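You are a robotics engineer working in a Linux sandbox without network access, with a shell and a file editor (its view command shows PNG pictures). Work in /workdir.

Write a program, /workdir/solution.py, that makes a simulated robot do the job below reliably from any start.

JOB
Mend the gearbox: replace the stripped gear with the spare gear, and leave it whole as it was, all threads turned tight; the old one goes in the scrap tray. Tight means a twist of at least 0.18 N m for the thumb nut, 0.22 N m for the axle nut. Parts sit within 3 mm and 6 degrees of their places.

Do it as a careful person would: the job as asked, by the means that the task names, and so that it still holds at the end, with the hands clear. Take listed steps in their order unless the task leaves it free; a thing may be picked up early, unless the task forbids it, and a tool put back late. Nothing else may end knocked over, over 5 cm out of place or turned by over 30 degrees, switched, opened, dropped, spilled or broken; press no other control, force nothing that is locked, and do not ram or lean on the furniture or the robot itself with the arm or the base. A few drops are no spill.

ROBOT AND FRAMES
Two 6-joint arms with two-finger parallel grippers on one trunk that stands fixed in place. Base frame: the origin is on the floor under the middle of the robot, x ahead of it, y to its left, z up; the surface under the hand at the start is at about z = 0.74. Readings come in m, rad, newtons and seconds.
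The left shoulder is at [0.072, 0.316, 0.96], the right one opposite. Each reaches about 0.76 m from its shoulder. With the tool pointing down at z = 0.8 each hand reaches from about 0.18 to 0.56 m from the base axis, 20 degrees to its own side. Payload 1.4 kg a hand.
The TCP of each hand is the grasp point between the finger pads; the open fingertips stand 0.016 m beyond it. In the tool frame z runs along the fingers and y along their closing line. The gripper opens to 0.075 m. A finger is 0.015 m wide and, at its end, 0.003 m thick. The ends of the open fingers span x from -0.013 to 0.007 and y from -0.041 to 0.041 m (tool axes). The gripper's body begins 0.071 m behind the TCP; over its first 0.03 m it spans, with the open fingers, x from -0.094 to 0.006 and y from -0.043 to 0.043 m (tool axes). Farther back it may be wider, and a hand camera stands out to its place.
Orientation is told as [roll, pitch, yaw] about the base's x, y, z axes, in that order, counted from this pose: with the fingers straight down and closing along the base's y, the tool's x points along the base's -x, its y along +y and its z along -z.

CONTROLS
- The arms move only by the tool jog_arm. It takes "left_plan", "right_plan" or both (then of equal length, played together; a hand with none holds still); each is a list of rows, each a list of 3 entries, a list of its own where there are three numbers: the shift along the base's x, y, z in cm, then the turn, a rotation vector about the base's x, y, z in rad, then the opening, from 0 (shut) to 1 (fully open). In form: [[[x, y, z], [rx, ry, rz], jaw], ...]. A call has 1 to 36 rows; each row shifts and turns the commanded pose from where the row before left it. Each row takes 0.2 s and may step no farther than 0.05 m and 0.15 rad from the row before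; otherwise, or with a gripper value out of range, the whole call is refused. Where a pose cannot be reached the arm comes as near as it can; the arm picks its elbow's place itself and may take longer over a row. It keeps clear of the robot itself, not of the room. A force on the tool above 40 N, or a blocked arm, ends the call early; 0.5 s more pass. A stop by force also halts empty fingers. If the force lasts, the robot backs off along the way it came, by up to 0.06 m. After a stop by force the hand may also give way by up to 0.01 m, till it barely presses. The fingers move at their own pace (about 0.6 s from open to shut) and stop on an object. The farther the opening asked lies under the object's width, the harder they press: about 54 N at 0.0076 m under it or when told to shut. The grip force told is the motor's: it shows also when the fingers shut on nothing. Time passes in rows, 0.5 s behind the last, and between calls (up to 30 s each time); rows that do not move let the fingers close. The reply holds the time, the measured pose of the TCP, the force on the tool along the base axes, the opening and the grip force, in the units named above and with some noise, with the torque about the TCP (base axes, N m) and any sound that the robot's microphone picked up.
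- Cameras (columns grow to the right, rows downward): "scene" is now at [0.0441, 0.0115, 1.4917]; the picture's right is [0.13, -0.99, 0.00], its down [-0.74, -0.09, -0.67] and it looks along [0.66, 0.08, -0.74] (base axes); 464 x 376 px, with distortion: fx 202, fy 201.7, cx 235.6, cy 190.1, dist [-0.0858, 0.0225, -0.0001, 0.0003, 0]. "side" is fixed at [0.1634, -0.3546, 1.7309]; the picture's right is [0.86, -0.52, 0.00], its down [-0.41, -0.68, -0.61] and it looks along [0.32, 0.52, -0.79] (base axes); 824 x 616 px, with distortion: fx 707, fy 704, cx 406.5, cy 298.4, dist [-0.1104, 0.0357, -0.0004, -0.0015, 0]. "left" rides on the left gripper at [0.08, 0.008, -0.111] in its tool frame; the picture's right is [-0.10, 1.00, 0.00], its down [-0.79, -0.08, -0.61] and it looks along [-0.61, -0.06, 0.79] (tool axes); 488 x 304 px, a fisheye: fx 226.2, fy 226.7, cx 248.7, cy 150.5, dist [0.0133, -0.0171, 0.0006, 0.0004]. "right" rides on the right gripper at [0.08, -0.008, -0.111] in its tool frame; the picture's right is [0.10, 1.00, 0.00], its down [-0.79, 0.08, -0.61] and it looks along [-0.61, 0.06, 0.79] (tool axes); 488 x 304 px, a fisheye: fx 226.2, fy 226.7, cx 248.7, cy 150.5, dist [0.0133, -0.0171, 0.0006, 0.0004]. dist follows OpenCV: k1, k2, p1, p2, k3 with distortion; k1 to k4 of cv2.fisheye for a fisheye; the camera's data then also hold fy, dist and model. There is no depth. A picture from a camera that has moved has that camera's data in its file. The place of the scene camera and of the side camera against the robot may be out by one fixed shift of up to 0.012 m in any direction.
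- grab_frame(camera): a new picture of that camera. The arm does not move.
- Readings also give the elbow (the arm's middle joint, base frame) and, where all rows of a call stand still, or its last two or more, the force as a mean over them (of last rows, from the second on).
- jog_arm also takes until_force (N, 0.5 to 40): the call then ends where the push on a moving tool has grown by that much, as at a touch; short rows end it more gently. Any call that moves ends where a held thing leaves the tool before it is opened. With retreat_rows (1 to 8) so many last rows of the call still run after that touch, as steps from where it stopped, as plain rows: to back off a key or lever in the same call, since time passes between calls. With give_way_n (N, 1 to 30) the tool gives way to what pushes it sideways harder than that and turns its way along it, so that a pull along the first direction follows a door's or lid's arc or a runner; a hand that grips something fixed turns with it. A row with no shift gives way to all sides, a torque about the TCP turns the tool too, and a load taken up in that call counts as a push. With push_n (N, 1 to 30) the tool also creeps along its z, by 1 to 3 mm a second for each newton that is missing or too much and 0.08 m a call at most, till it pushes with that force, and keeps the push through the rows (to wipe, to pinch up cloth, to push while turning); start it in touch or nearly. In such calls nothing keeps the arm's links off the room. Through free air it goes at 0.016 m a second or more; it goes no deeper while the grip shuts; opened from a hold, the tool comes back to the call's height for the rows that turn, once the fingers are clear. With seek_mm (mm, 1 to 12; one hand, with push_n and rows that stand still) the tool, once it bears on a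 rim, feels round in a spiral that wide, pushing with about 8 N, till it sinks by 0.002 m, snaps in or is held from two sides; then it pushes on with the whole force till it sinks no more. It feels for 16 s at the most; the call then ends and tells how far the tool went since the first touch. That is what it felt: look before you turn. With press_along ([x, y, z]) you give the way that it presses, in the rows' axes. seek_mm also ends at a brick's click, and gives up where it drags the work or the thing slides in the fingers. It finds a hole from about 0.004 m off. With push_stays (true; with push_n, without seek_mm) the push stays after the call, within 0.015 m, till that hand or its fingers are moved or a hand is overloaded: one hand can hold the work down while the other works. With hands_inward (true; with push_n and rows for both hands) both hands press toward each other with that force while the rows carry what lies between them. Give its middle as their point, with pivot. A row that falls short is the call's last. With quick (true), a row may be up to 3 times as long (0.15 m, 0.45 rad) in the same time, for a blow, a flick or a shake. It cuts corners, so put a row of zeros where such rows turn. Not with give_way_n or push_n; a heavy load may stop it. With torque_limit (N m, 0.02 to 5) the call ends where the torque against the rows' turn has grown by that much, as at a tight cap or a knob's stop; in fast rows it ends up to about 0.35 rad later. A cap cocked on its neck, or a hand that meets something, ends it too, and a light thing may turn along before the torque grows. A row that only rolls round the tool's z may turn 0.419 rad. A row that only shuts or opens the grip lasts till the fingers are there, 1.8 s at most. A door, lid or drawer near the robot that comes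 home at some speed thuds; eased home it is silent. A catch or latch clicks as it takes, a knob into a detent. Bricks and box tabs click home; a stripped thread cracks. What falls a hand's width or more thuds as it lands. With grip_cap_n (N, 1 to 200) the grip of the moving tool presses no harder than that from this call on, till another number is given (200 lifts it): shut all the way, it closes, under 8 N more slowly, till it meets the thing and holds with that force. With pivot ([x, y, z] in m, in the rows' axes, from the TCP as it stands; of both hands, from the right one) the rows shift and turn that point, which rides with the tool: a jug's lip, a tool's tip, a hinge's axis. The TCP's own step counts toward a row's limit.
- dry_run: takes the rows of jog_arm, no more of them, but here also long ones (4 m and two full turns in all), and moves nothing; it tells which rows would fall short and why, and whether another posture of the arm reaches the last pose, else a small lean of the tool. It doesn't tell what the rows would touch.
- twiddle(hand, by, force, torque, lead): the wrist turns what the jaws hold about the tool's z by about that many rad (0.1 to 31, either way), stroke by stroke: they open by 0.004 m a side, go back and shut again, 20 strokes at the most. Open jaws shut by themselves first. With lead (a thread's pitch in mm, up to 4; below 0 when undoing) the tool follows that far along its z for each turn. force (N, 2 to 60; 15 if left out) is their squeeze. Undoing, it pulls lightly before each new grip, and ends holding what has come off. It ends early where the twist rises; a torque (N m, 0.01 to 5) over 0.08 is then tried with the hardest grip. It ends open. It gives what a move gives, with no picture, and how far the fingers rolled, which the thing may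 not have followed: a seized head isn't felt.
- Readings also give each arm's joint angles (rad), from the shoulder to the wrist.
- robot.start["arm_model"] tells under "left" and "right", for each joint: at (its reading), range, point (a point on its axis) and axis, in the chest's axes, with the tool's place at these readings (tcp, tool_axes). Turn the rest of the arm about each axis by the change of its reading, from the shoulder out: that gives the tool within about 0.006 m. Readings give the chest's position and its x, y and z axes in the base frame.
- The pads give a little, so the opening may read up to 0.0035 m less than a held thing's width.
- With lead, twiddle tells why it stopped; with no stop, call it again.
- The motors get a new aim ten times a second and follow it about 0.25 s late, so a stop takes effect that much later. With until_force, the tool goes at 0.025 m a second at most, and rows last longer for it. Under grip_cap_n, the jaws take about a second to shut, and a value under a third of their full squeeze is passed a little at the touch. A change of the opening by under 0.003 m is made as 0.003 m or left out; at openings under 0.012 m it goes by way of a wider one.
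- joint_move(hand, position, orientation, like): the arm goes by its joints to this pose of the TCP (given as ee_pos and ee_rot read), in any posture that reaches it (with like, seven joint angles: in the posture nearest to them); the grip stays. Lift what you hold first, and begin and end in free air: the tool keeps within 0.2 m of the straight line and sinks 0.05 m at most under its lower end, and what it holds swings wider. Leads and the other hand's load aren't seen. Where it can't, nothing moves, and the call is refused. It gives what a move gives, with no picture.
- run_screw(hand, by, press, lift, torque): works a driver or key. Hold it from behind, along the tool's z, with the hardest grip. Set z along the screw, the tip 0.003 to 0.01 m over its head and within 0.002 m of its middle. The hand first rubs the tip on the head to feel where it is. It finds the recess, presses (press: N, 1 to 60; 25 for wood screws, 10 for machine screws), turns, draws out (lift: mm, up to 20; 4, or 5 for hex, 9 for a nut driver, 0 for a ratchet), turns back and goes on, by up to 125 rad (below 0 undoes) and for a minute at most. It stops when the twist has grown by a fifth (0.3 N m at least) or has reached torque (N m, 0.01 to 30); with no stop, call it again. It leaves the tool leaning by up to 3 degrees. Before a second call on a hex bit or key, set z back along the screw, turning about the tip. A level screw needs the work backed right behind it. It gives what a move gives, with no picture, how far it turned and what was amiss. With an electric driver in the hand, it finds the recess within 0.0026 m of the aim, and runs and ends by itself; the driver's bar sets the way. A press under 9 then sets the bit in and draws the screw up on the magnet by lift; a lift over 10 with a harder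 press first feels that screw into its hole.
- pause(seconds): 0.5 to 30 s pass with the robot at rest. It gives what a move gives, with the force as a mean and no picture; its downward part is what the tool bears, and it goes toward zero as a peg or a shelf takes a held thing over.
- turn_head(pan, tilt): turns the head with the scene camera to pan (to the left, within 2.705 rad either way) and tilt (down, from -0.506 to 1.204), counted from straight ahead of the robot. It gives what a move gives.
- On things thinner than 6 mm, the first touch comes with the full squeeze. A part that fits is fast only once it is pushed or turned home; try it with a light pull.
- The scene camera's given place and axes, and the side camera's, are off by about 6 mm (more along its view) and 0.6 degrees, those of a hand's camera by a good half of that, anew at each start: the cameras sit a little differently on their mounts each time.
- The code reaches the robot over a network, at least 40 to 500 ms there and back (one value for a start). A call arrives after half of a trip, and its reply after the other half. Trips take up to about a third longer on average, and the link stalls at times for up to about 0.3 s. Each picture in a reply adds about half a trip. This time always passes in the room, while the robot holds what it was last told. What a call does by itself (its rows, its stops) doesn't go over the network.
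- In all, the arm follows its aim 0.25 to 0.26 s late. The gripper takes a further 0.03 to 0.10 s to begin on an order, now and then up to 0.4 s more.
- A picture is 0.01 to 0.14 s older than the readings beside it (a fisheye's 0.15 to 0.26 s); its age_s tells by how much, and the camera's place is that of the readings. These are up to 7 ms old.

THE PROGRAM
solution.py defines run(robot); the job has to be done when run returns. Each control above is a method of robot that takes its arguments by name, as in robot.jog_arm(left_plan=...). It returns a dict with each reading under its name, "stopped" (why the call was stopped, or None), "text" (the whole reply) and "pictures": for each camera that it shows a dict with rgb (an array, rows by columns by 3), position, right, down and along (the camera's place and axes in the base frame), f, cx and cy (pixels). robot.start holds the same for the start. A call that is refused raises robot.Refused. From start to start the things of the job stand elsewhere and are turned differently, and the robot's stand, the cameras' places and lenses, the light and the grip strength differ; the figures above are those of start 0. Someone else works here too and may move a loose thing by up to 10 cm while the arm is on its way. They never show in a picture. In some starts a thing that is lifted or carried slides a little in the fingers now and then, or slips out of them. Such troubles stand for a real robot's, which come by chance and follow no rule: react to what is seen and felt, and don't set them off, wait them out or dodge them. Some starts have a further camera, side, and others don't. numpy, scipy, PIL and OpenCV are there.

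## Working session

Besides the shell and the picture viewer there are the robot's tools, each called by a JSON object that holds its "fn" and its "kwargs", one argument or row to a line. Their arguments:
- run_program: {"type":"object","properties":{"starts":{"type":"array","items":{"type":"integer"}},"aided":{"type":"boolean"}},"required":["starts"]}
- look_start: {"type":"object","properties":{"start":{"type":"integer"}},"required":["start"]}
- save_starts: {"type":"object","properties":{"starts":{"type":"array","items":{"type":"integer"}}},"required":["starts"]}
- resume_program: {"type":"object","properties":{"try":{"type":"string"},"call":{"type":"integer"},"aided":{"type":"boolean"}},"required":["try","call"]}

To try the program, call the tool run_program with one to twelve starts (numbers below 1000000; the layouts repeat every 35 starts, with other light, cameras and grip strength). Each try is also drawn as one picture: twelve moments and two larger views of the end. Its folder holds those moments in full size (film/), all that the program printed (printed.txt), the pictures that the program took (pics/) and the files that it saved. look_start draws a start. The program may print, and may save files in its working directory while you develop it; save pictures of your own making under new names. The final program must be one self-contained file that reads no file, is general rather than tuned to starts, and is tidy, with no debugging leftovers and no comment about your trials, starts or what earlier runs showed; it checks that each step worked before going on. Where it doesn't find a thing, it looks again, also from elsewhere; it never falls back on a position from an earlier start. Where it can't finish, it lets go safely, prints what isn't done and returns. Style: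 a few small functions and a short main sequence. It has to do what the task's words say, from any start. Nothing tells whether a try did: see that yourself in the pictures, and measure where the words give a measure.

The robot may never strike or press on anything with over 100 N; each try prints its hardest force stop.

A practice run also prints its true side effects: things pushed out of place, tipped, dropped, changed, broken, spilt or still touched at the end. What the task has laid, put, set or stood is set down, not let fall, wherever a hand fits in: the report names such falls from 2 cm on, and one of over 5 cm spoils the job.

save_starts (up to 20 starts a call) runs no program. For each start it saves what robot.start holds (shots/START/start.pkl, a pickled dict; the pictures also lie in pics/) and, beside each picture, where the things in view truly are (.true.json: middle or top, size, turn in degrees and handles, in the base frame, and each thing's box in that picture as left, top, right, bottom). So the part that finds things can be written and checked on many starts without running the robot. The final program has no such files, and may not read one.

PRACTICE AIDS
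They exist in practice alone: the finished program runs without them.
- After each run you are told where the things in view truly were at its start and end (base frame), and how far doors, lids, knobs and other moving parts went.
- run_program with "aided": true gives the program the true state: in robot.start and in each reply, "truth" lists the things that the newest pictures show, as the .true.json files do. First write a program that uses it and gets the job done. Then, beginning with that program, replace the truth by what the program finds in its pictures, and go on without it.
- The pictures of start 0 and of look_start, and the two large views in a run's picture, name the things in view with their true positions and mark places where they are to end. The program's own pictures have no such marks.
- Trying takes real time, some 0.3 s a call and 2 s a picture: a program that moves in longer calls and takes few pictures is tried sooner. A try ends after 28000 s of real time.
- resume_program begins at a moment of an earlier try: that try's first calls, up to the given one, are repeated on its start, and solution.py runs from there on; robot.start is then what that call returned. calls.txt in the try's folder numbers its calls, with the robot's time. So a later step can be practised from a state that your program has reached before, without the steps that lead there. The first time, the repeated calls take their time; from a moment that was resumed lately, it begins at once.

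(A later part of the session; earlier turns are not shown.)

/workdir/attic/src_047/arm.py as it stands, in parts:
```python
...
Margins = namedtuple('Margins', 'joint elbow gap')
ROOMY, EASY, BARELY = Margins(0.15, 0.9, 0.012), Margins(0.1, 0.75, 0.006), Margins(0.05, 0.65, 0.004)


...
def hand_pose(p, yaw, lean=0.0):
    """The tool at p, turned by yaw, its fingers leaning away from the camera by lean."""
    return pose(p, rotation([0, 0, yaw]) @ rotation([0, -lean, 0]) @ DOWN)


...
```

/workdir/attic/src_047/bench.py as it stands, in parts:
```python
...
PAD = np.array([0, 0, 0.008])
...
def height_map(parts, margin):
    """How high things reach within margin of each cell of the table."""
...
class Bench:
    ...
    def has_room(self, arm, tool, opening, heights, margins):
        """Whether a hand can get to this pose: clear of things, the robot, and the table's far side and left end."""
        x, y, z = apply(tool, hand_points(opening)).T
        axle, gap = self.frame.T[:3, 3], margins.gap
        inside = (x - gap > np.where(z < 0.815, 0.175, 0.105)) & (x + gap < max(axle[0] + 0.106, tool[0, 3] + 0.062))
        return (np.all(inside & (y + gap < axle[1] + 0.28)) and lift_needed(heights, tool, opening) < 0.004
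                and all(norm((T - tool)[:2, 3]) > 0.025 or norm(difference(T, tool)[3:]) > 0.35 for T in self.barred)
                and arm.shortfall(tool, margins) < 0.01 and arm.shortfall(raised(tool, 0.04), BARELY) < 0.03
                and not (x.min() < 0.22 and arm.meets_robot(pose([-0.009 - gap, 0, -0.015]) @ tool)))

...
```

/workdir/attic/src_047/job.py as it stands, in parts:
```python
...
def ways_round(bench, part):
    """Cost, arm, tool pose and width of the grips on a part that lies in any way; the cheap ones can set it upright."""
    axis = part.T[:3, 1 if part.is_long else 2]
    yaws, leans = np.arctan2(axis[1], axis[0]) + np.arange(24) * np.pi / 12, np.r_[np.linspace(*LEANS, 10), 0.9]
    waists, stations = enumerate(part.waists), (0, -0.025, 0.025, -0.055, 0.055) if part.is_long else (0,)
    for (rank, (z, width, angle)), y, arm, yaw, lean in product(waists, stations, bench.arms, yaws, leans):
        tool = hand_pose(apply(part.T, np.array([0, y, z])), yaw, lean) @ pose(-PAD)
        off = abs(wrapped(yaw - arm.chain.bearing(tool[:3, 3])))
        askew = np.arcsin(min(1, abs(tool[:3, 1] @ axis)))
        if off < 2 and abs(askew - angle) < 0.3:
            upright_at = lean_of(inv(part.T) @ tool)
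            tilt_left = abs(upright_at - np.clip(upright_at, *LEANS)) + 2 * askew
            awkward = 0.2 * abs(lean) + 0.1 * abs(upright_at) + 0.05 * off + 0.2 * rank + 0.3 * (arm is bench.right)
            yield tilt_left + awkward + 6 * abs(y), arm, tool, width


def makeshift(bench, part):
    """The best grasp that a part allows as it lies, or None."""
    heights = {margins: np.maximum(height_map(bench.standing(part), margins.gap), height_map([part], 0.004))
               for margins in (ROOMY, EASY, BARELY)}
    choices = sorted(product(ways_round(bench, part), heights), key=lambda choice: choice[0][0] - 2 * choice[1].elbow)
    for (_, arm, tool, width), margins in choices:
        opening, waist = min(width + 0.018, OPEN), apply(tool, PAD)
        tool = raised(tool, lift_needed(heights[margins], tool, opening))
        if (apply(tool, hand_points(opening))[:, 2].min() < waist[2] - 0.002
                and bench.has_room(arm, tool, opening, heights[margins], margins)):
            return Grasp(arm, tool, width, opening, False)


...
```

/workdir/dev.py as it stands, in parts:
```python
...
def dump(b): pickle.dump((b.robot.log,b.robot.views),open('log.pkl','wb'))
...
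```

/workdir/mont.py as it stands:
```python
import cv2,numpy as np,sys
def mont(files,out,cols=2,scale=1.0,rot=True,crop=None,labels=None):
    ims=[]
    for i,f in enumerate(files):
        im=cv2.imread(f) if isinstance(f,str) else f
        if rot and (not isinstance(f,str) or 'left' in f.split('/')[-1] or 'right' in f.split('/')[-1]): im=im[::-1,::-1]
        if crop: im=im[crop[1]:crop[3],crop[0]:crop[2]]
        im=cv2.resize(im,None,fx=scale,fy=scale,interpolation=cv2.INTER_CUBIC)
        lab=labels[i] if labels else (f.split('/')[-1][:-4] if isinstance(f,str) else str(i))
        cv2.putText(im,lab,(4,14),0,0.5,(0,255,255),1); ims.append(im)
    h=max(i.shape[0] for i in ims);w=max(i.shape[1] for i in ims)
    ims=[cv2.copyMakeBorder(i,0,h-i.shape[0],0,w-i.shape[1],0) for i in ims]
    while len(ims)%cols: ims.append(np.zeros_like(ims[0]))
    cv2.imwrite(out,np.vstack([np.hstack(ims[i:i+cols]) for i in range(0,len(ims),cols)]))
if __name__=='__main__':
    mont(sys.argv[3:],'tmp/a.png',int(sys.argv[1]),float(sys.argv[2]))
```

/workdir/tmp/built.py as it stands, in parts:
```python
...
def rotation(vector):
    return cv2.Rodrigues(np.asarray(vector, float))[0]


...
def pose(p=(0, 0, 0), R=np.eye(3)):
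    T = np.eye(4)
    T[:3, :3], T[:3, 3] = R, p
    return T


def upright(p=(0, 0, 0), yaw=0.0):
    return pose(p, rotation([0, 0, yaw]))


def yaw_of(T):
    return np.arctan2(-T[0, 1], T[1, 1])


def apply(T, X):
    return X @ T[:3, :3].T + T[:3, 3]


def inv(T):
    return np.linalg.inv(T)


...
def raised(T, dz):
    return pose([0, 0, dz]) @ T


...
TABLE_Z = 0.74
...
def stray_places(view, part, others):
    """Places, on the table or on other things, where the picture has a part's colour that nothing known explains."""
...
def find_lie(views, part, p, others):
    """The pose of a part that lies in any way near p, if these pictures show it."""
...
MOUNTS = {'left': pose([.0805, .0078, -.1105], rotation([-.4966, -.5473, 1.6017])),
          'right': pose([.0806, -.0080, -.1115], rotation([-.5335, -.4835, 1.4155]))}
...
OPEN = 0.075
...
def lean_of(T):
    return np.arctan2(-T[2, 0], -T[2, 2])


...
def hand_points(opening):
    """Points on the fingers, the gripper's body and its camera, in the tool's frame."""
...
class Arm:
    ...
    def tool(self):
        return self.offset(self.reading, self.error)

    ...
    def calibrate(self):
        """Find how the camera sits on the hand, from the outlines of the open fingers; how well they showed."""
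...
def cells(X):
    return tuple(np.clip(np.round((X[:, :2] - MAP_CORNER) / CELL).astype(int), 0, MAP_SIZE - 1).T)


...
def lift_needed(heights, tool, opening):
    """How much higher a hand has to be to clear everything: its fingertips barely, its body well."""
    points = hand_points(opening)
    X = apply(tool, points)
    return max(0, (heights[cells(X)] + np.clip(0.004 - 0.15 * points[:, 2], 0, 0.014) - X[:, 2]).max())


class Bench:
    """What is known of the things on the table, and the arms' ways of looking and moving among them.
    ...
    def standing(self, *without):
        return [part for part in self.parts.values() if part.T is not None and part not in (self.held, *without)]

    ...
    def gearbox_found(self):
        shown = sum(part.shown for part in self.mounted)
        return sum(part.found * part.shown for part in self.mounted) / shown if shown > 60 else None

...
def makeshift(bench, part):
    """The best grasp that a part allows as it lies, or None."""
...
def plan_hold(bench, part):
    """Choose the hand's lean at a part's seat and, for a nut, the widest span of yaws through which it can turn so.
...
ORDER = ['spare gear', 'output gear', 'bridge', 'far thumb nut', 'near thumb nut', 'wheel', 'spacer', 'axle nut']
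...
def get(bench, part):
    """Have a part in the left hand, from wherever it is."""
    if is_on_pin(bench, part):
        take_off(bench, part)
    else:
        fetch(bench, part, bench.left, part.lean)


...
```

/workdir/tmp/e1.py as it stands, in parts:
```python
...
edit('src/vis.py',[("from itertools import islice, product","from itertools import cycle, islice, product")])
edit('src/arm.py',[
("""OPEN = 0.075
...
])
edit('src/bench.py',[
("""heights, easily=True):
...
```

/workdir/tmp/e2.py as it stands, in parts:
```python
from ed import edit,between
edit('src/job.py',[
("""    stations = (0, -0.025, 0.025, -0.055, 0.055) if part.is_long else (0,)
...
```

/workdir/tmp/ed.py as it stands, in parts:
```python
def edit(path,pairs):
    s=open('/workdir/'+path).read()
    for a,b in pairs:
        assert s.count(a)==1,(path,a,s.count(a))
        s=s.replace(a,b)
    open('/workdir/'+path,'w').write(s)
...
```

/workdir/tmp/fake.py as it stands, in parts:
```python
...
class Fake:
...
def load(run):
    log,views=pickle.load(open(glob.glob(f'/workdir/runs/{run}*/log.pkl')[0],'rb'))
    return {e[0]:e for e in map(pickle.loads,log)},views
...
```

View /workdir/tmp/a.png

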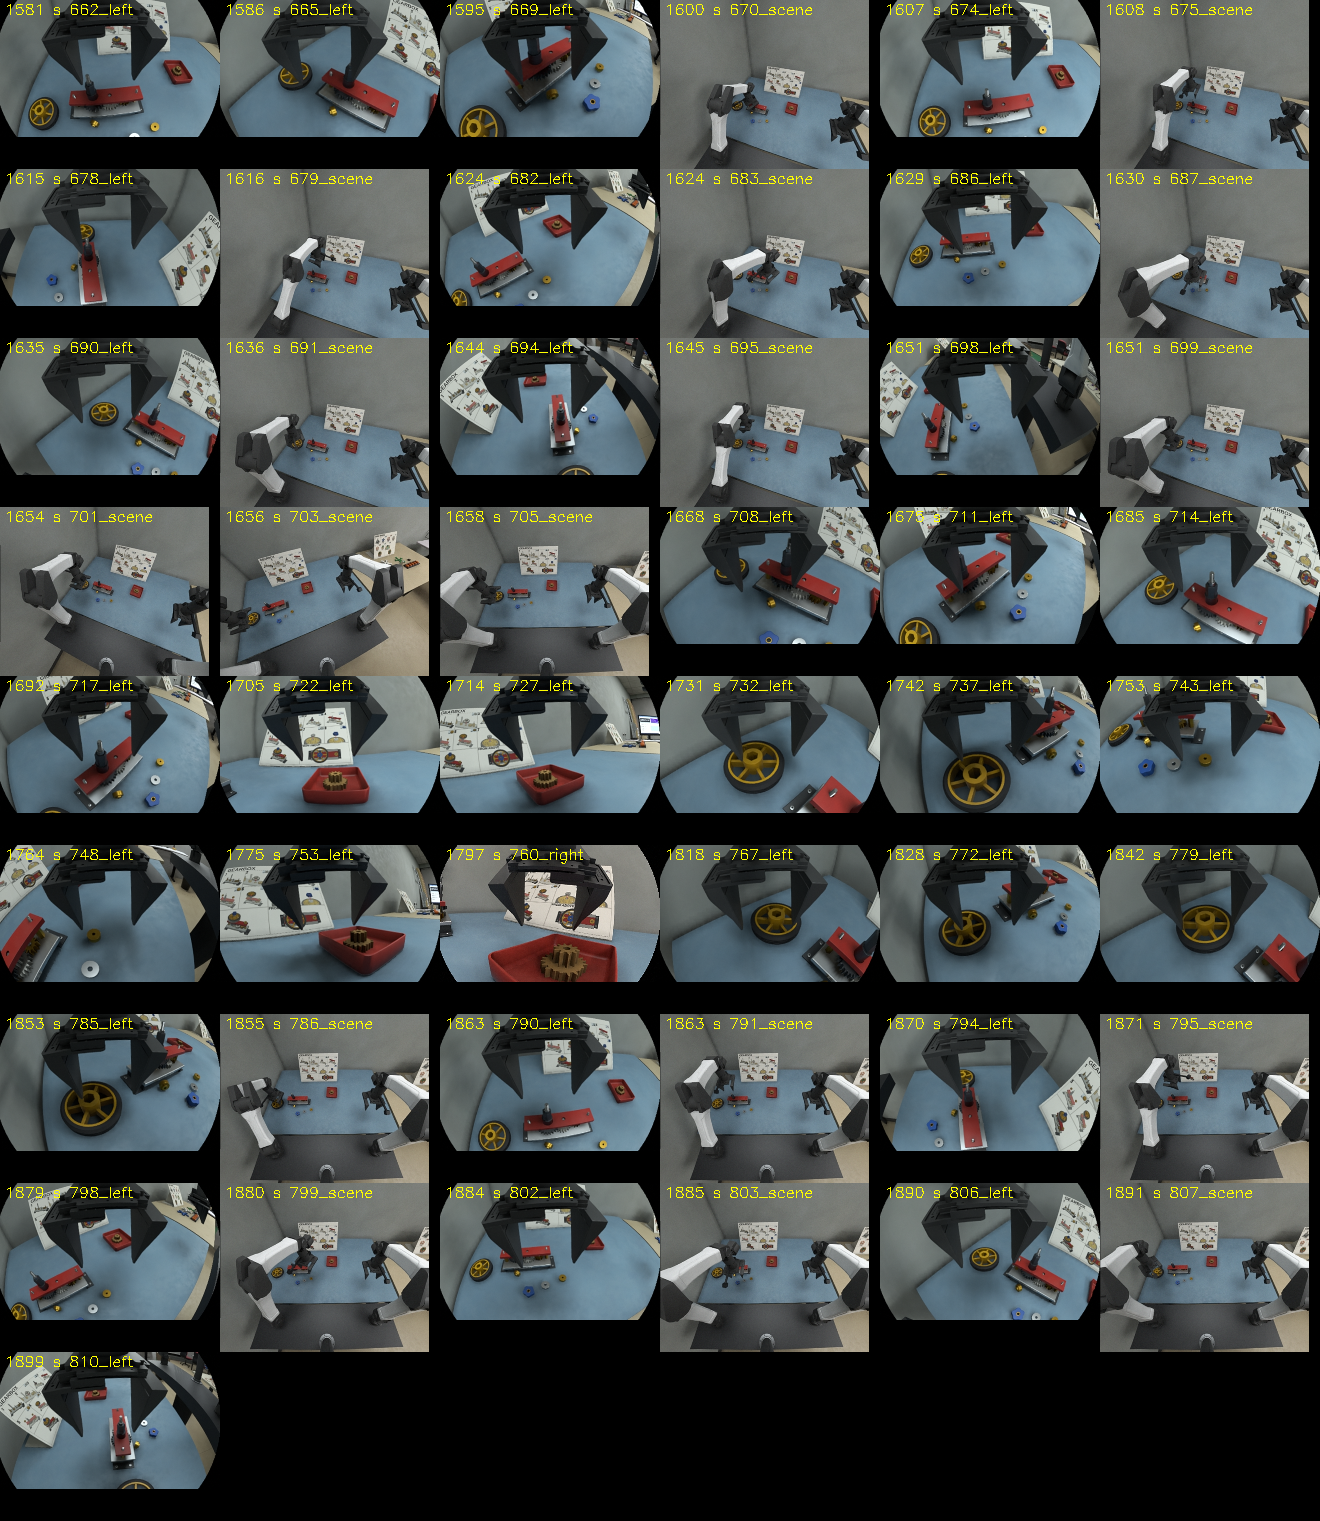

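```bash
cd /workdir && cat tmp/fake.py; cat tmp/harness_peek.py; cat runs/047_start197/pics/708_left.json | head -c 1200; echo; cat ov.py | head -60
```

```text
"""a bench rebuilt from a recorded view"""
import sys,pickle,glob;sys.path.insert(0,'/workdir/src');sys.path.insert(0,'/workdir')
from job import *
np.set_printoptions(precision=1,suppress=True,linewidth=220)
START=pickle.load(open('/workdir/shots/0/start.pkl','rb'))
class Fake:
    start=START
    def grab_frame(s,camera): return {'pictures':{camera:s.pic}}
def load(run):
    log,views=pickle.load(open(glob.glob(f'/workdir/runs/{run}*/log.pkl')[0],'rb'))
    return {e[0]:e for e in map(pickle.loads,log)},views
def bench_at(log,r,parked=True):
    rob=Fake();rob.pic=dict(r['pic'],rgb=cv2.imdecode(r['pic']['rgb'],1)[...,::-1]);b=Bench(rob)
    last=[log[k][3] for k in sorted(log) if k<r['n'] and 'left_ee_pos' in log[k][3]][-1]
    for a in(b.left,b.right): a.read(last)
    arm=getattr(b,r['side']);arm.mount=r['mount'];arm.correct(r['tool'])
    for k,T in r['poses'].items(): b.parts[k].T=T
    b.mounted=[b.parts[k] for k in r['mounted']]
    if r['held']:
        b.held,b.holder=b.parts[r['held']],arm;b.in_hand=inv(arm.tool)@b.held.T
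    if parked: b.parked=[p for p in b.standing() if p not in b.mounted and p.name not in('tray','spare gear','stripped gear') and abs(p.T[2,3]-.74)<.001]
    return b,arm
def run(robot):
    print({k:v for k,v in robot.start.items() if k in('left_ee_pos','left_ee_rot','left_wrist_force','left_torque','left_width')})
    r=robot.grab_frame(camera='left')
    print([t for t in r['truth'] if t['name'] in('output gear','spare gear')])
{"position": [0.3447, 0.2439, 0.9595], "right": [-0.5158, 0.8566, 0.0144], "down": [0.612, 0.3566, 0.7058], "along": [0.5995, 0.3729, -0.7082], "f": 226.2, "cx": 248.7, "cy": 150.5, "fy": 226.7, "dist": [0.0133, -0.0171, 0.0006, 0.0004], "model": "fisheye", "age_s": 0.178}
"""python3 ov.py run scale cols tags|numbers [crop] -> tmp/a.png pictures with the model's edges"""
import sys,pickle;sys.path.insert(0,'/workdir/src')
from bench import *
import glob,importlib.util
spec=importlib.util.spec_from_file_location('mont','/workdir/mont.py');M=importlib.util.module_from_spec(spec);spec.loader.exec_module(M)
class Fake:
    def __init__(s,pic): s.pic=dict(pic,rgb=cv2.imdecode(pic['rgb'],1)[...,::-1]) if pic['rgb'].ndim<3 else pic
    def grab_frame(s,camera): return {'pictures':{camera:s.pic}}
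def view_of(r):
    a=Arm.__new__(Arm);a.robot=Fake(r['pic']);a.side=r['side'];a.mount=r['mount'];a.width=r['width']
    a.__class__=type('A',(Arm,),{'tool':r['tool']});return a.view()
def parts_of(r):
    P=make_parts()
    for k,T in r['poses'].items(): P[k].T=T
    return P
def overlay(view,parts,scale=2,crop=None,dots=True):
    im=(255*np.clip(view.rgb[...,::-1]/235,0,1)**.7).astype(np.uint8);im=cv2.resize(im,None,fx=scale,fy=scale,interpolation=cv2.INTER_CUBIC)
    if dots:
        fr=cv2.resize(view.free,None,fx=scale,fy=scale,interpolation=cv2.INTER_NEAREST);im[cv2.morphologyEx(fr,cv2.MORPH_GRADIENT,np.ones((2,2)))>0]=(255,0,255)
        X,n,sides,weight,_=visible_edges(view,parts,[])
        if len(X):
            w,t=match(*find_edges(view,X,n,sides,2),np.zeros(len(X)),.6)
            for p,ww in zip(view.project(X),w): cv2.circle(im,tuple(np.round(((p+.5)*scale-.5)*16).astype(int)),12,(0,255,0) if ww>.5 else (0,0,255) if ww<.2 else (0,160,255),-1,cv2.LINE_AA,4)
    if crop: im=im[int(crop[1]*scale):int(crop[3]*scale),int(crop[0]*scale):int(crop[2]*scale)]
    return im
if __name__=='__main__':
    log,views=pickle.load(open(glob.glob(f'runs/{sys.argv[1]}*/log.pkl')[0],'rb'))
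    sel=sys.argv[4].split(',');views=[r for r in views if r['tag'] in sel or str(r['n']) in sel or sel==['all'] or any('-' in s and s[0].isdigit() and int(s.split('-')[0])<=r['n']<=int(s.split('-')[1]) for s in sel)]
    crop=(134,30,364,240) if 'crop' in sys.argv else None
    M.mont([overlay(view_of(r),[p for p in parts_of(r).values() if p.T is not None],float(sys.argv[2]),crop,'plain' not in sys.argv) for r in views],'tmp/a.png',int(sys.argv[3]),1,labels=[f"{r['n']} {r['tag']}" for r in views])
```

```bash
cd /workdir && python3 -c "
from mont import mont
d='runs/047_start197/pics/'
mont([d+x for x in ('669_left.png','708_left.png','711_left.png','717_left.png')],'tmp/a.png',2,1.5)"
```

```text
(no output)
```

View /workdir/tmp/a.png

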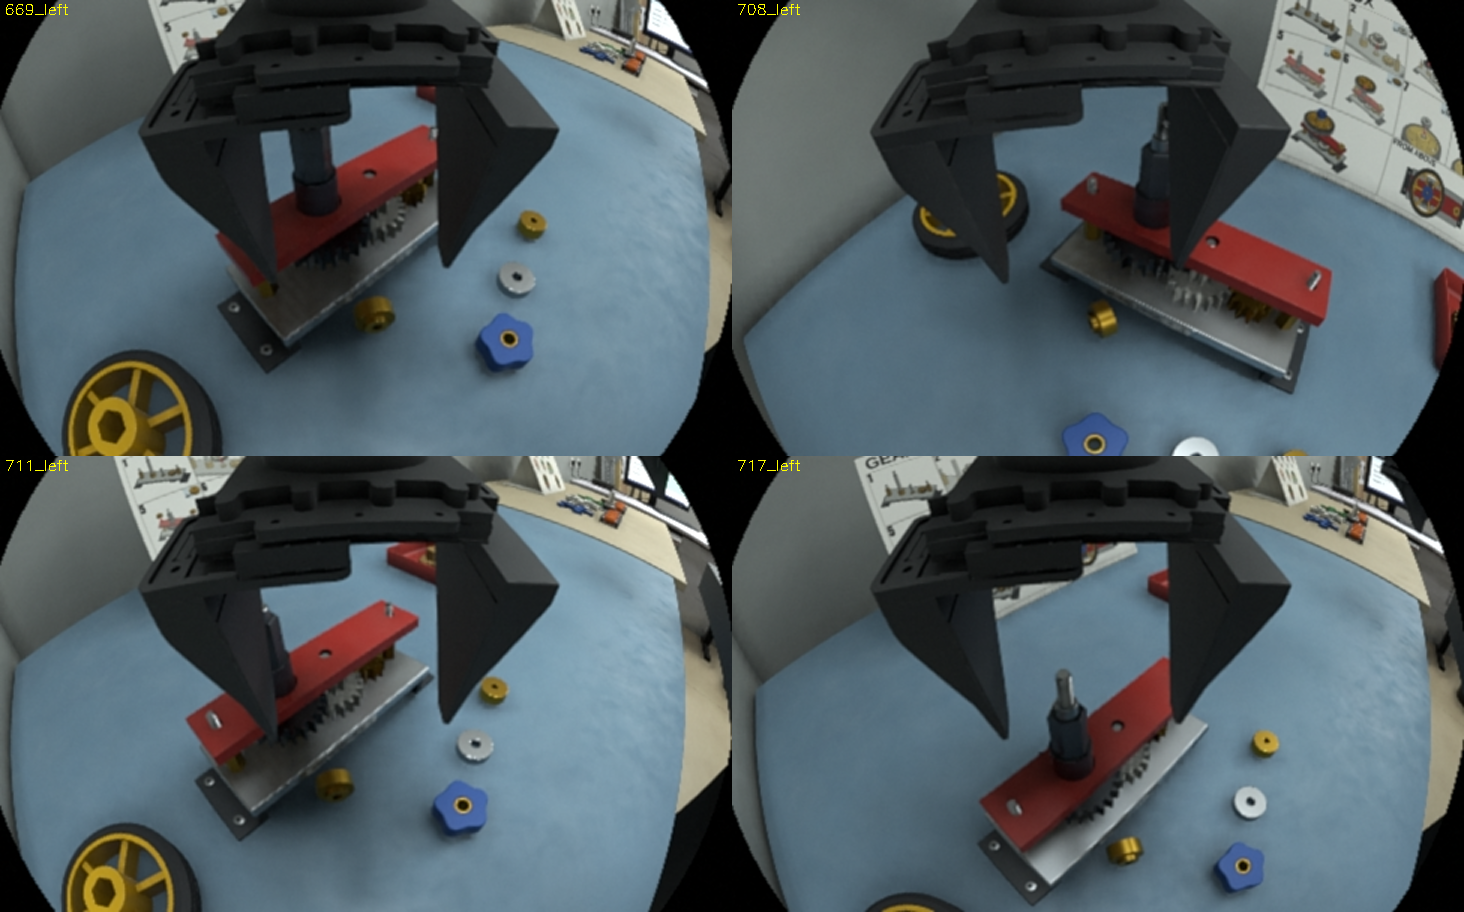

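```bash
cd /workdir && cat > tmp/unaided.py <<'E'
"""a bench rebuilt from the pictures of an unaided try"""
from fake import *
import json
from PIL import Image
def picture(run,name):
    p=json.load(open(f'/workdir/runs/{run}/pics/{name}.json'));p['rgb']=np.array(Image.open(f'/workdir/runs/{run}/pics/{name}.png').convert('RGB'));return p
def cam(p): return pose(p['position'],Rot.from_matrix(np.array([p['right'],p['down'],p['along']]).T).as_matrix())
def make(run,axle,mounted,loose):
    rob=Fake();b=Bench(rob);b.left.meets_robot=b.right.meets_robot=lambda goal:False
    names=sorted((f.split('/')[-1][:-4] for f in glob.glob(f'/workdir/runs/{run}/pics/*_left.png')),key=lambda s:int(s.split('_')[0]))
    rob.pic=picture(run,names[1]);print('calibrated',b.left.calibrate())
    F=upright([*axle,TABLE_Z])
    for n in ['frame','pinion']+mounted: p=b.parts[n];p.T=F@p.seat;b.mounted.append(p)
    for n,(x,y,yaw) in loose.items(): b.parts[n].T=upright([x,y,TABLE_Z],np.radians(yaw))
    b.parked=[b.parts[n] for n in loose if n not in('tray','stripped gear')]
    for n in ORDER: plan_hold(b,b.parts[n])
    return b
def look(b,run,name):
    p=picture(run,name);b.robot.pic=p;a=b.left;a.reading=cam(p)@inv(MOUNTS['left']);a.width=OPEN
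    return b.look(a)
E
cat > tmp/t197.py <<'E'
from unaided import *
run='047_start197'
b=make(run,(.507,.3),['spare gear','output gear','bridge'],{'wheel':(.484,.48,112),'spacer':(.399,.202,0),'near thumb nut':(.417,.138,0),'axle nut':(.376,.26,174+72),'tray':(.615,-.064,-5)})
nut=b.parts['far thumb nut']
look(b,run,'662_left')
for pair in (('708_left','711_left'),('714_left','717_left')):
    nut.T=None;V=[look(b,run,n) for n in pair];print('box',b.gearbox_found())
    T=find_lie(V,nut,np.array([.452,.305,.753]),b.standing())
    print(pair,T is not None and (apply(T,nut.middle)*1e3,T[:3,2]*100))
    if T is not None:
        nut.T,nut.upset=T,True;pickle.dump(T,open('/workdir/tmp/nut197.pkl','wb'));g=makeshift(b,nut);print(g and (g.arm.side,g.tool[:3,3]*1e3,np.degrees(yaw_of(g.tool)),np.degrees(lean_of(g.tool))))
nut.T=None;V=[look(b,run,n) for n in ('767_left','772_left')]
for p in stray_places(V[0],nut,b.standing()): print('stray',p*1e3)
T=find_lie(V,nut,np.array([.484,.48,.76]),b.standing());print('on wheel',T is not None and apply(T,nut.middle)*1e3)
E
cd tmp && time python3 t197.py
```

```text
calibrated 0.8138952279231227
box 0.731790028368773
('708_left', '711_left') (array([452.2, 305.3, 753. ]), array([ 83.6, -54.8,   1.3]))
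None
box 0.7237914404481107
('714_left', '717_left') (array([452. , 305.2, 752.8]), array([ 84.8, -53.1,  -0.1]))
None
on wheel [445.5 478.4 754.4]
real	0m13.186s
user	0m15.299s
sys	0m0.128s
```

```bash
cd /workdir && cat > tmp/tzone.py <<'E'
"""tzone.py axle_x state: where round the gearbox a fallen part has a grasp"""
from fake import *
import time,job
ax=float(sys.argv[1]);name=sys.argv[2];mounted={'bridge':ORDER[:3],'wheel':ORDER[:6],'bare':[]}[sys.argv[3]]
b=Bench(Fake());b.left.meets_robot=b.right.meets_robot=lambda goal:False
F=upright([ax,.3,TABLE_Z])
for n in ['frame','pinion']+mounted: p=b.parts[n];p.T=F@p.seat;b.mounted.append(p)
part=b.parts[name];rng=np.random.default_rng(0);t0=time.time()
def lie(x,y,kind):
    R=rotation([0,0,rng.uniform(0,6.28)])@rotation([0,{'flat':np.pi,'rim':np.pi/2}[kind],0])
    T=pose([x,y,0],R)@pose(-part.middle);return raised(T,TABLE_Z-apply(T,part.points)[:,2].min())
xs=[-.095,-.075,-.062,-.052,.052,.062,.075,.095,.12,.15]
for kind in('flat','rim'):
    print(kind,'x:',xs)
    for y in(.06,0,-.06,-.12):
        row=[]
        for x in xs:
            part.T,part.upset=lie(ax+x,.3+y,kind),True;g=makeshift(b,part)
            row.append('   --  ' if g is None else '%s%3.0f/%2.0f'%(g.arm.side[0],np.degrees(lean_of(g.tool)),(g.opening-g.width)*1e3))
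        print('%5.2f'%y,*row,flush=True)
print('s',time.time()-t0)
E
cd tmp && (timeout 560 python3 tzone.py .507 'far thumb nut' bridge > z1.txt & timeout 560 python3 tzone.py .457 'spacer' wheel > z2.txt; wait); cat z1.txt z2.txt
```

```text
flat x: [-0.095, -0.075, -0.062, -0.052, 0.052, 0.062, 0.075, 0.095, 0.12, 0.15]
 0.06 l 47/18 l 47/18 l 47/18 l 38/18    --      --   l-34/18 l 47/18 l 47/18 l 47/18
 0.00 l 47/18 l 47/18 l 47/18    --      --      --      --   l 47/18 l 47/18 l 47/18
-0.06 l 47/18 l 47/18 l 47/18    --      --      --   l 29/18 l 47/18 l 47/18    --  
-0.12 l 47/18 l 47/18 l 47/18 l 47/18    --      --      --   l 47/18 l 47/18 l 47/18
rim x: [-0.095, -0.075, -0.062, -0.052, 0.052, 0.062, 0.075, 0.095, 0.12, 0.15]
 0.06 l 47/18 l 47/18 l 47/18 l 47/18    --      --   l 11/18 l-25/18 l 47/18 l 47/18
 0.00 l 20/18 l-34/18    --      --      --      --   l  2/18 l -7/18 l 47/18 l 47/18
-0.06 l 47/18 l -7/18    --      --      --      --   l 20/18 l 38/18 l 47/18 l 47/18
-0.12 l 47/18 l 29/18 l 47/18    --      --      --      --   l 29/18    --      --  
s 20.441486597061157
flat x: [-0.095, -0.075, -0.062, -0.052, 0.052, 0.062, 0.075, 0.095, 0.12, 0.15]
 0.06 l 47/18 l 47/18 l 47/18    --      --      --   l-34/18 l-34/18 l-34/18 l 47/18
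 0.00 l 47/18    --      --      --      --      --      --      --   l-34/18 l 47/18
-0.06 l 47/18 l 47/18    --      --      --      --      --   l-16/18 l 47/18 l 47/18
-0.12 l 47/18 l 47/18 l 47/18 l 47/18    --      --   l 38/18 l-34/18 l 47/18 l 47/18
rim x: [-0.095, -0.075, -0.062, -0.052, 0.052, 0.062, 0.075, 0.095, 0.12, 0.15]
 0.06 l 52/18 l 52/18 l 52/18 l 52/18    --      --   l-34/18 l-34/18 l 52/18 l-25/18
 0.00 l-34/18 l 52/18    --      --      --      --      --      --   l 52/18 l-25/18
-0.06 l 52/18 l -7/18 l 47/18    --      --      --      --   l 47/18 l 47/18 l 52/18
-0.12 l 52/18 l 29/18 l 52/18    --      --      --      --   l 11/18 l-25/18    --  
s 10.66228723526001
```

```bash
cd /workdir && python3 - <<'E'
import json,glob,numpy as np
rows=[]
for s in range(35):
    L={}
    for f in glob.glob(f'shots/{s}/pics/*.true.json'):
        d=json.load(open(f));d=d if isinstance(d,list) else d.get('things',d)
        for t in d: L[t['name']]=t
    if s==0: print(L.get('leaflet'))
    if 'leaflet' in L and 'axle nut' in L:
        t=L['leaflet'];c=t.get('centre') or t.get('middle');a=L['axle nut'].get('centre') or L['axle nut'].get('middle')
        print(s,np.round(np.array(c)-a,3)[:2],round(a[0],3),t.get('yaw'),t.get('size'))
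    else: print(s,'-')
E
```

```text
None
0 -
1 -
2 -
3 -
4 -
5 -
6 [ 0.317 -0.294] 0.457 -70.0 [0.42, 0.193, 0.265]
7 -
8 -
9 -
10 -
11 -
12 [ 0.39  -0.069] 0.457 -89.0 [0.42, 0.193, 0.265]
13 -
14 [ 0.286 -0.06 ] 0.457 -79.0 [0.42, 0.193, 0.265]
15 -
16 -
17 [ 0.323 -0.068] 0.457 -99.0 [0.42, 0.193, 0.265]
18 -
19 [ 0.331 -0.066] 0.457 -90.0 [0.42, 0.193, 0.265]
20 [ 0.32  -0.118] 0.507 -83.0 [0.42, 0.193, 0.265]
21 -
22 -
23 -
24 -
25 -
26 [ 0.321 -0.058] 0.507 -99.0 [0.42, 0.193, 0.265]
27 [ 0.296 -0.135] 0.507 -77.0 [0.42, 0.193, 0.265]
28 -
29 -
30 [ 0.346 -0.172] 0.457 -90.0 [0.42, 0.193, 0.265]
31 -
32 [ 0.324 -0.069] 0.507 -80.0 [0.42, 0.193, 0.265]
33 [ 0.322 -0.13 ] 0.457 -99.0 [0.42, 0.193, 0.265]
34 -
```

View /workdir/start0/pics/000_side.png

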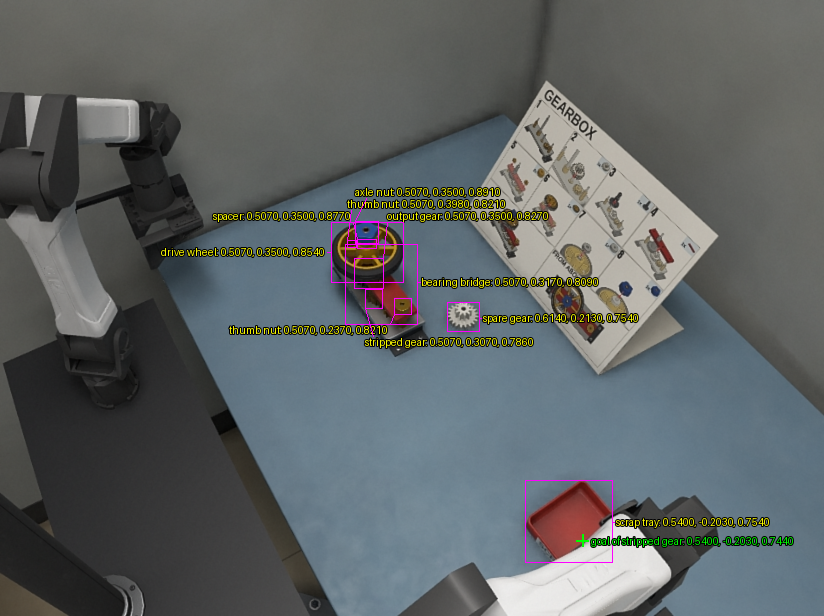

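```bash
cd /workdir/tmp && python3 - <<'E'
from ed import *
edit('src/arm.py',[('''ROOMY, EASY, BARELY = Margins(0.15, 0.9, 0.012), Margins(0.1, 0.75, 0.006), Margins(0.05, 0.65, 0.004)
''','''ROOMY, EASY = Margins(0.15, 0.9, 0.012), Margins(0.1, 0.75, 0.006)
BARELY, CRAMPED = Margins(0.05, 0.65, 0.004), Margins(0.05, 0.65, 0.002)
''')])
edit('src/bench.py',[('''        """Whether a hand can get to this pose: clear of things, the robot, and the table's far side and left end."""
''','''        """Whether a hand can get to this pose: clear of things, the robot, the leaning leaflet and the left wall."""
'''),
('''        inside = (x - gap > np.where(z < 0.815, 0.175, 0.105)) & (x + gap < max(axle[0] + 0.106, tool[0, 3] + 0.062))
''','''        far = np.maximum(axle[0] + 0.106 + 0.6 * (z - TABLE_Z), tool[0, 3] + 0.062)
        inside = (x - gap > np.where(z < 0.815, 0.175, 0.105)) & (x + gap < far)
''')])
edit('src/job.py',[('''    for (rank, (z, width, angle)), y, arm, yaw, lean in product(waists, stations, bench.arms, yaws, leans):
        tool = hand_pose(apply(part.T, np.array([0, y, z])), yaw, lean) @ pose(-PAD)
''','''    for (rank, (z, width, angle)), y, arm, yaw, lean in product(waists, stations, bench.arms, yaws, leans):
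        tool = hand_pose(apply(part.T, np.array([0, y, z])), yaw, lean) @ pose(-PAD)
'''),
('''            yield tilt_left + awkward + 6 * abs(y), arm, tool, width
''','''            for x in (0, -0.004, 0.004):
                yield tilt_left + awkward + 6 * abs(y) + 1000 * abs(x), arm, tool @ pose([x, 0, 0]), width
'''),
('''    heights = {margins: np.maximum(height_map(bench.standing(part), margins.gap), height_map([part], 0.004))
               for margins in (ROOMY, EASY, BARELY)}
    choices = sorted(product(ways_round(bench, part), heights), key=lambda choice: choice[0][0] - 2 * choice[1].elbow)
    for (_, arm, tool, width), margins in choices:
        opening, waist = min(width + 0.018, OPEN), apply(tool, PAD)
''','''    costs = {ROOMY: 0, EASY: 0.3, BARELY: 0.5, CRAMPED: 3}
    heights = {margins: np.maximum(height_map(bench.standing(part), margins.gap),
                                   height_map([part], min(margins.gap, 0.004))) for margins in costs}
    choices = sorted(product(ways_round(bench, part), costs), key=lambda choice: choice[0][0] + costs[choice[1]])
    for (_, arm, tool, width), margins in choices:
        opening, waist = min(width + (0.01 if margins is CRAMPED else 0.018), OPEN), apply(tool, PAD)
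''')])
E
(timeout 560 python3 tzone.py .507 'far thumb nut' bridge > z1.txt & timeout 560 python3 tzone.py .457 'spacer' wheel > z2.txt; wait); cat z1.txt z2.txt; python3 t197.py
```

```text
flat x: [-0.095, -0.075, -0.062, -0.052, 0.052, 0.062, 0.075, 0.095, 0.12, 0.15]
 0.06 l 47/18 l 47/18 l 47/18 l 38/18 l 11/18 l 11/18 l 20/18 l 47/18 l 47/18 l 47/18
 0.00 l 47/18 l 47/18 l 47/18    --      --      --   l 38/10 l 47/18 l 47/18 l 47/18
-0.06 l 47/18 l 47/18 l 47/18    --   l 11/18 l 11/18 l 20/18 l 47/18 l 47/18 l 47/10
-0.12 l 47/18 l 47/18 l 47/18 l 47/18 l 11/18 l 11/18 l 20/18 l 47/18 l 47/18 l 47/18
rim x: [-0.095, -0.075, -0.062, -0.052, 0.052, 0.062, 0.075, 0.095, 0.12, 0.15]
 0.06 l 47/18 l 47/18 l 47/18 l 47/18    --   l 11/18 l 11/18 l 20/18 l 47/18 l 47/18
 0.00 l 20/18 l-34/18 l 38/10    --      --   l 11/10 l 11/18 l -7/18 l 47/18 l 47/18
-0.06 l 47/18 l -7/18 l 29/18 l 47/10 l 11/18 l 11/18 l 20/18 l 29/18 l 38/18 l 47/18
-0.12 l 47/18 l 29/18 l 47/18    --   l 11/18 l 11/18 l 20/10 l 20/18    --      --  
s 21.381021738052368
flat x: [-0.095, -0.075, -0.062, -0.052, 0.052, 0.062, 0.075, 0.095, 0.12, 0.15]
 0.06 l 47/18 l 47/18 l 47/18    --      --      --   l-34/18 l-34/18 l 47/18 l 47/18
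 0.00 l 47/18    --      --      --      --      --      --      --   l-34/18 l 47/18
-0.06 l 47/18 l 47/18 l 47/10    --      --      --   l-16/10 l-16/18 l 47/18 l 47/18
-0.12 l 47/18 l 47/18 l 47/18 l 47/18 l 11/18 l 11/18 l 38/18 l-34/18 l 47/18 l 47/18
rim x: [-0.095, -0.075, -0.062, -0.052, 0.052, 0.062, 0.075, 0.095, 0.12, 0.15]
 0.06 l 52/18 l 52/18 l 52/18 l 52/18    --      --   l -7/18 l  2/18 l 52/18 l-25/18
 0.00 l-34/18 l 52/18    --      --      --      --      --      --   l 52/18 l-25/18
-0.06 l 52/18 l -7/18 l 47/18    --      --      --   l -7/10 l 47/18 l 47/18 l 52/18
-0.12 l 52/18 l 29/18 l 52/18 l 52/10 l  2/18 l 11/18 l 20/18 l 11/18 l-16/18    --  
s 26.527552843093872
calibrated 0.8138952279231227
box 0.731790028368773
('708_left', '711_left') (array([452.2, 305.3, 753. ]), array([ 83.6, -54.8,   1.3]))
None
box 0.7237914404481107
('714_left', '717_left') (array([452. , 305.2, 752.8]), array([ 84.8, -53.1,  -0.1]))
None
on wheel [445.5 478.4 754.4]
```

```bash
cd /workdir/tmp && cat > t197b.py <<'E'
from unaided import *
run='047_start197'
b=make(run,(.507,.3),['spare gear','output gear','bridge'],{'wheel':(.484,.48,112),'spacer':(.399,.202,0),'near thumb nut':(.417,.138,0),'axle nut':(.376,.26,174+72),'tray':(.615,-.064,-5)})
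nut=b.parts['far thumb nut'];nut.T,nut.upset=pickle.load(open('nut197.pkl','rb')),True
H={p.name:height_map([p],.002) for p in b.standing()}
w=apply(nut.T,np.array([0,0,nut.waists[0][0]]));print(w,nut.waists)
for lean in (11,20,29,38,47):
  for yaw in (-48,-33,-18,-10,-3,5):
    out=[]
    for x in (0,.004):
        tool=hand_pose(w,np.radians(yaw),np.radians(lean))@pose(-PAD)@pose([x,0,0])
        L={k:lift_needed(h,tool,.035) for k,h in H.items()};k=max(L,key=L.get)
        P=hand_points(.035);X=apply(tool,P);j=(H[k][cells(X)]+np.clip(0.004-0.15*P[:,2],0,.014)-X[:,2]).argmax()
        out.append('%s %.0f %s'%(k,L[k]*1e3,P[j]*1e3))
    print(lean,yaw,*out,sep=' | ')
E
python3 t197b.py
```

```text
calibrated 0.8138952279231227
[0.5 0.3 0.8] [(np.float64(0.009999999999999998), np.float64(0.025), 0), (np.float64(0.0075), np.float64(0.015), 1.5707963267948966)]
11 | -48 | frame 99 [-47.8  32.8 -33.2] | frame 99 [-47.8  32.8 -33.2]
11 | -33 | frame 72 [-55.   17.5 -40. ] | frame 68 [-64.8  17.5 -44. ]
11 | -18 | frame 87 [-64.8  17.5 -44. ] | frame 87 [-64.8  17.5 -44. ]
11 | -10 | frame 64 [-63.7   5.1 -71. ] | frame 62 [-73.8   5.1 -71. ]
11 | -3 | frame 64 [-63.7  -5.1 -71. ] | frame 62 [-73.8  -5.1 -71. ]
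11 | 5 | frame 67 [-64.8 -17.5 -44. ] | frame 62 [-73.8 -15.3 -71. ]
20 | -48 | frame 85 [-55.   35.5 -40. ] | frame 87 [-55.   35.5 -40. ]
20 | -33 | frame 59 [-64.8  17.5 -44. ] | output gear 53 [-64.8  17.5 -44. ]
20 | -18 | frame 72 [-74.5  17.5 -48. ] | frame 74 [-74.5  17.5 -48. ]
20 | -10 | frame 50 [-83.9   5.1 -71. ] | frame 52 [-83.9   5.1 -71. ]
20 | -3 | frame 50 [-83.9  -5.1 -71. ] | frame 52 [-83.9  -5.1 -71. ]
20 | 5 | frame 50 [-83.9 -15.3 -71. ] | frame 52 [-83.9  -5.1 -71. ]
29 | -48 | frame 65 [-74.5  39.  -48. ] | frame 67 [-74.5  39.  -48. ]
29 | -33 | frame 39 [-94.   25.6 -71. ] | frame 41 [-94.   25.6 -71. ]
29 | -18 | frame 50 [-94.   17.5 -56. ] | frame 52 [-94.   17.5 -56. ]
29 | -10 | output gear 23 [-94.   17.5 -56. ] | output gear 25 [-94.   17.5 -56. ]
29 | -3 | frame 13 [-13.2  21.5   8.8] | frame 1 [ 7.5 17.5 16. ]
29 | 5 | output gear 31 [-84.2 -17.5 -52. ] | output gear 25 [-94.  -17.5 -56. ]
38 | -48 | output gear 50 [-4.9 20.5 16. ] | output gear 50 [-9.  20.5 16. ]
38 | -33 | frame 26 [ 3.4 20.5 16. ] | frame 26 [-0.7 20.5 16. ]
38 | -18 | frame 21 [-4.9 17.5 16. ] | frame 21 [-9.  17.5 16. ]
38 | -10 | frame 19 [-6.9 17.5 16. ] | frame 2 [ 7.5 17.5 16. ]
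38 | -3 | frame 18 [-9.  20.5 16. ] | frame 2 [ 7.5 17.5 16. ]
38 | 5 | frame 18 [ -9.  -17.5  16. ] | frame 2 [ 7.5 17.5 16. ]
47 | -48 | output gear 46 [-9.  17.5 16. ] | frame 31 [ 7.5 20.5 16. ]
47 | -33 | frame 25 [ 3.4 20.5 16. ] | frame 27 [ 1.3 20.5 16. ]
47 | -18 | frame 19 [-4.9 17.5 16. ] | frame 19 [-9.  17.5 16. ]
47 | -10 | frame 18 [-6.9 17.5 16. ] | far thumb nut 16 [  7.5 -17.5  16. ]
47 | -3 | frame 16 [-9.  20.5 16. ] | frame 2 [ 7.5 17.5 16. ]
47 | 5 | frame 16 [ -9.  -17.5  16. ] | frame 2 [ 7.5 17.5 16. ]
```

```bash
cd /workdir/tmp && python3 - <<'E'
from ed import *
edit('src/job.py',[('''        if off < 2 and abs(askew - angle) < 0.3:
''','''        if off < 2 and abs(askew - angle) < 0.55:
'''),
('''            for x in (0, -0.004, 0.004):
                yield tilt_left + awkward + 6 * abs(y) + 1000 * abs(x), arm, tool @ pose([x, 0, 0]), width
''','''            for x in (0, -0.004, 0.004):
                unsure = 6 * abs(y) + 1000 * abs(x) + 40 * max(0, abs(askew - angle) - 0.3)
                yield tilt_left + awkward + unsure, arm, tool @ pose([x, 0, 0]), width
''')])
E
python3 t197.py; cat drops.py | head -60; ls | tr '\n' ' '
```

```text
calibrated 0.8138952279231227
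box 0.731790028368773
('708_left', '711_left') (array([452.2, 305.3, 753. ]), array([ 83.6, -54.8,   1.3]))
('left', array([446.1, 304.5, 758.8]), np.float64(-3.245365259749312), np.float64(37.99999999999999))
box 0.7237914404481107
('714_left', '717_left') (array([452. , 305.2, 752.8]), array([ 84.8, -53.1,  -0.1]))
('left', array([449.1, 304.1, 759.4]), np.float64(-2.0477715563664116), np.float64(37.99999999999999))
on wheel [445.5 478.4 754.4]
"""the drop dataset: cases() -> (run, drop record, truth, views)"""
from fake import *
import dev
def cases(runs='030'):
    for d in sorted(glob.glob(f'/workdir/runs/{runs}*')):
        run=d.split('/')[-1];log,views=load(run);res,scenes=pickle.load(open(d+'/drops.pkl','rb'))
        for r in res:
            nm=dev.TRUE.get(r['name'],r['name'])
            key=lambda t:tuple(t['centre'])
            before={key(t) for k in log if k<r['first']-3 for t in (log[k][3].get('truth') or []) if t['name']==nm}
            vs=[v for v in views if r['first']<v['n']<=r['last']]
            now=[t for k in log if r['first']<k<=r['last'] for t in (log[k][3].get('truth') or []) if t['name']==nm]
            new=[t for t in now if all(norm(np.array(key(t))-b)>.004 for b in before)]
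            t=new[-1] if new else None
            yield run,log,r,t,vs,[s for s in scenes if r['first']<s[0]<=r['last']]
if __name__=='__main__':
    import ov;ims=[];labels=[]
    for run,log,r,t,vs,sc in cases():
        print(run,r['name'],round(r['at']*1e3),t and (((np.array(t['centre'])-r['axle'])*1e3).round().tolist(),t['tilt']),len(vs))
        if t:
            c=np.array(t['centre']);best=None
            for v in vs:
                V=ov.view_of(v);uv=V.project(c);d=norm(c-V.T[:3,3])
                others=[p for k,p in ov.parts_of(v).items() if p.T is not None and k!=r['name']]
                if V.is_free(uv) and cast(others,V.T[:3,3],unit(c-V.T[:3,3])[None])[0][0]>d-.012 and (best is None or d<best[0]): best=d,V,uv
            if best:
                d,V,uv=best;h=int(226*.06/d);im=cv2.getRectSubPix((255*np.clip(V.rgb[...,::-1]/235,0,1)**.7).astype(np.uint8),(2*h,2*h),tuple(map(float,uv)))
                ims.append(cv2.resize(im,(240,240),interpolation=cv2.INTER_CUBIC));labels.append(f"{run[-2:]} {r['name'][:9]} {t['tilt']}")
    ov.M.mont(ims,'/workdir/tmp/a.png',8,1,labels=labels)
P1.pkl P2.pkl a.png all_scene0.png all_scene1.png all_side0.png all_side1.png b.png bias.py bias2.py built.py check.py d2.py drift.py drops.py e1.py e2.py ed.py edge.py elbows.py events.py fake.py fric.pkl fric.py fric2.py fric3.py handshape.py harness_audit.py harness_audit2.py harness_drop.py harness_full.py harness_peek.py hex.py hexcases.pkl holds.py holdset.pkl holdset.py items.pkl joints.py jq.py lastpics.py lie.pkl lie.py lie2.py lie3.pkl lie3.py lie4.py lint.py miss_elbow.py npecks.py nut197.pkl o1.txt o2.txt oor.py p0.txt p1.txt p2.txt pecks.py pics_at.py play.pkl play.py play2.py play3.py pmiss.py replay.py replay2.py replay3.py replay4.py reply.py resync.py rows.pkl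 sect.sh sights.py slips.py sol.py t1.py t197.py t197b.py t96.py t96b.py tbridge.py tcal.py tclear.py terr.pkl terr.py terr2.py tfind.py thex.py thex2.py thex3.py tholds.py tholds0.pkl tholds1.pkl tholds_eval.py tight.py tinfo.py tintray.py tintray2.py tlean.py tlie.py tlie2.py tpin.py tplan.py trayerr.py treach.py treplay.py tsights.py tslide.py tspan.py tstray.py ttray.py tturn.py tzone.py unaided.py z1.txt z2.txt 
```

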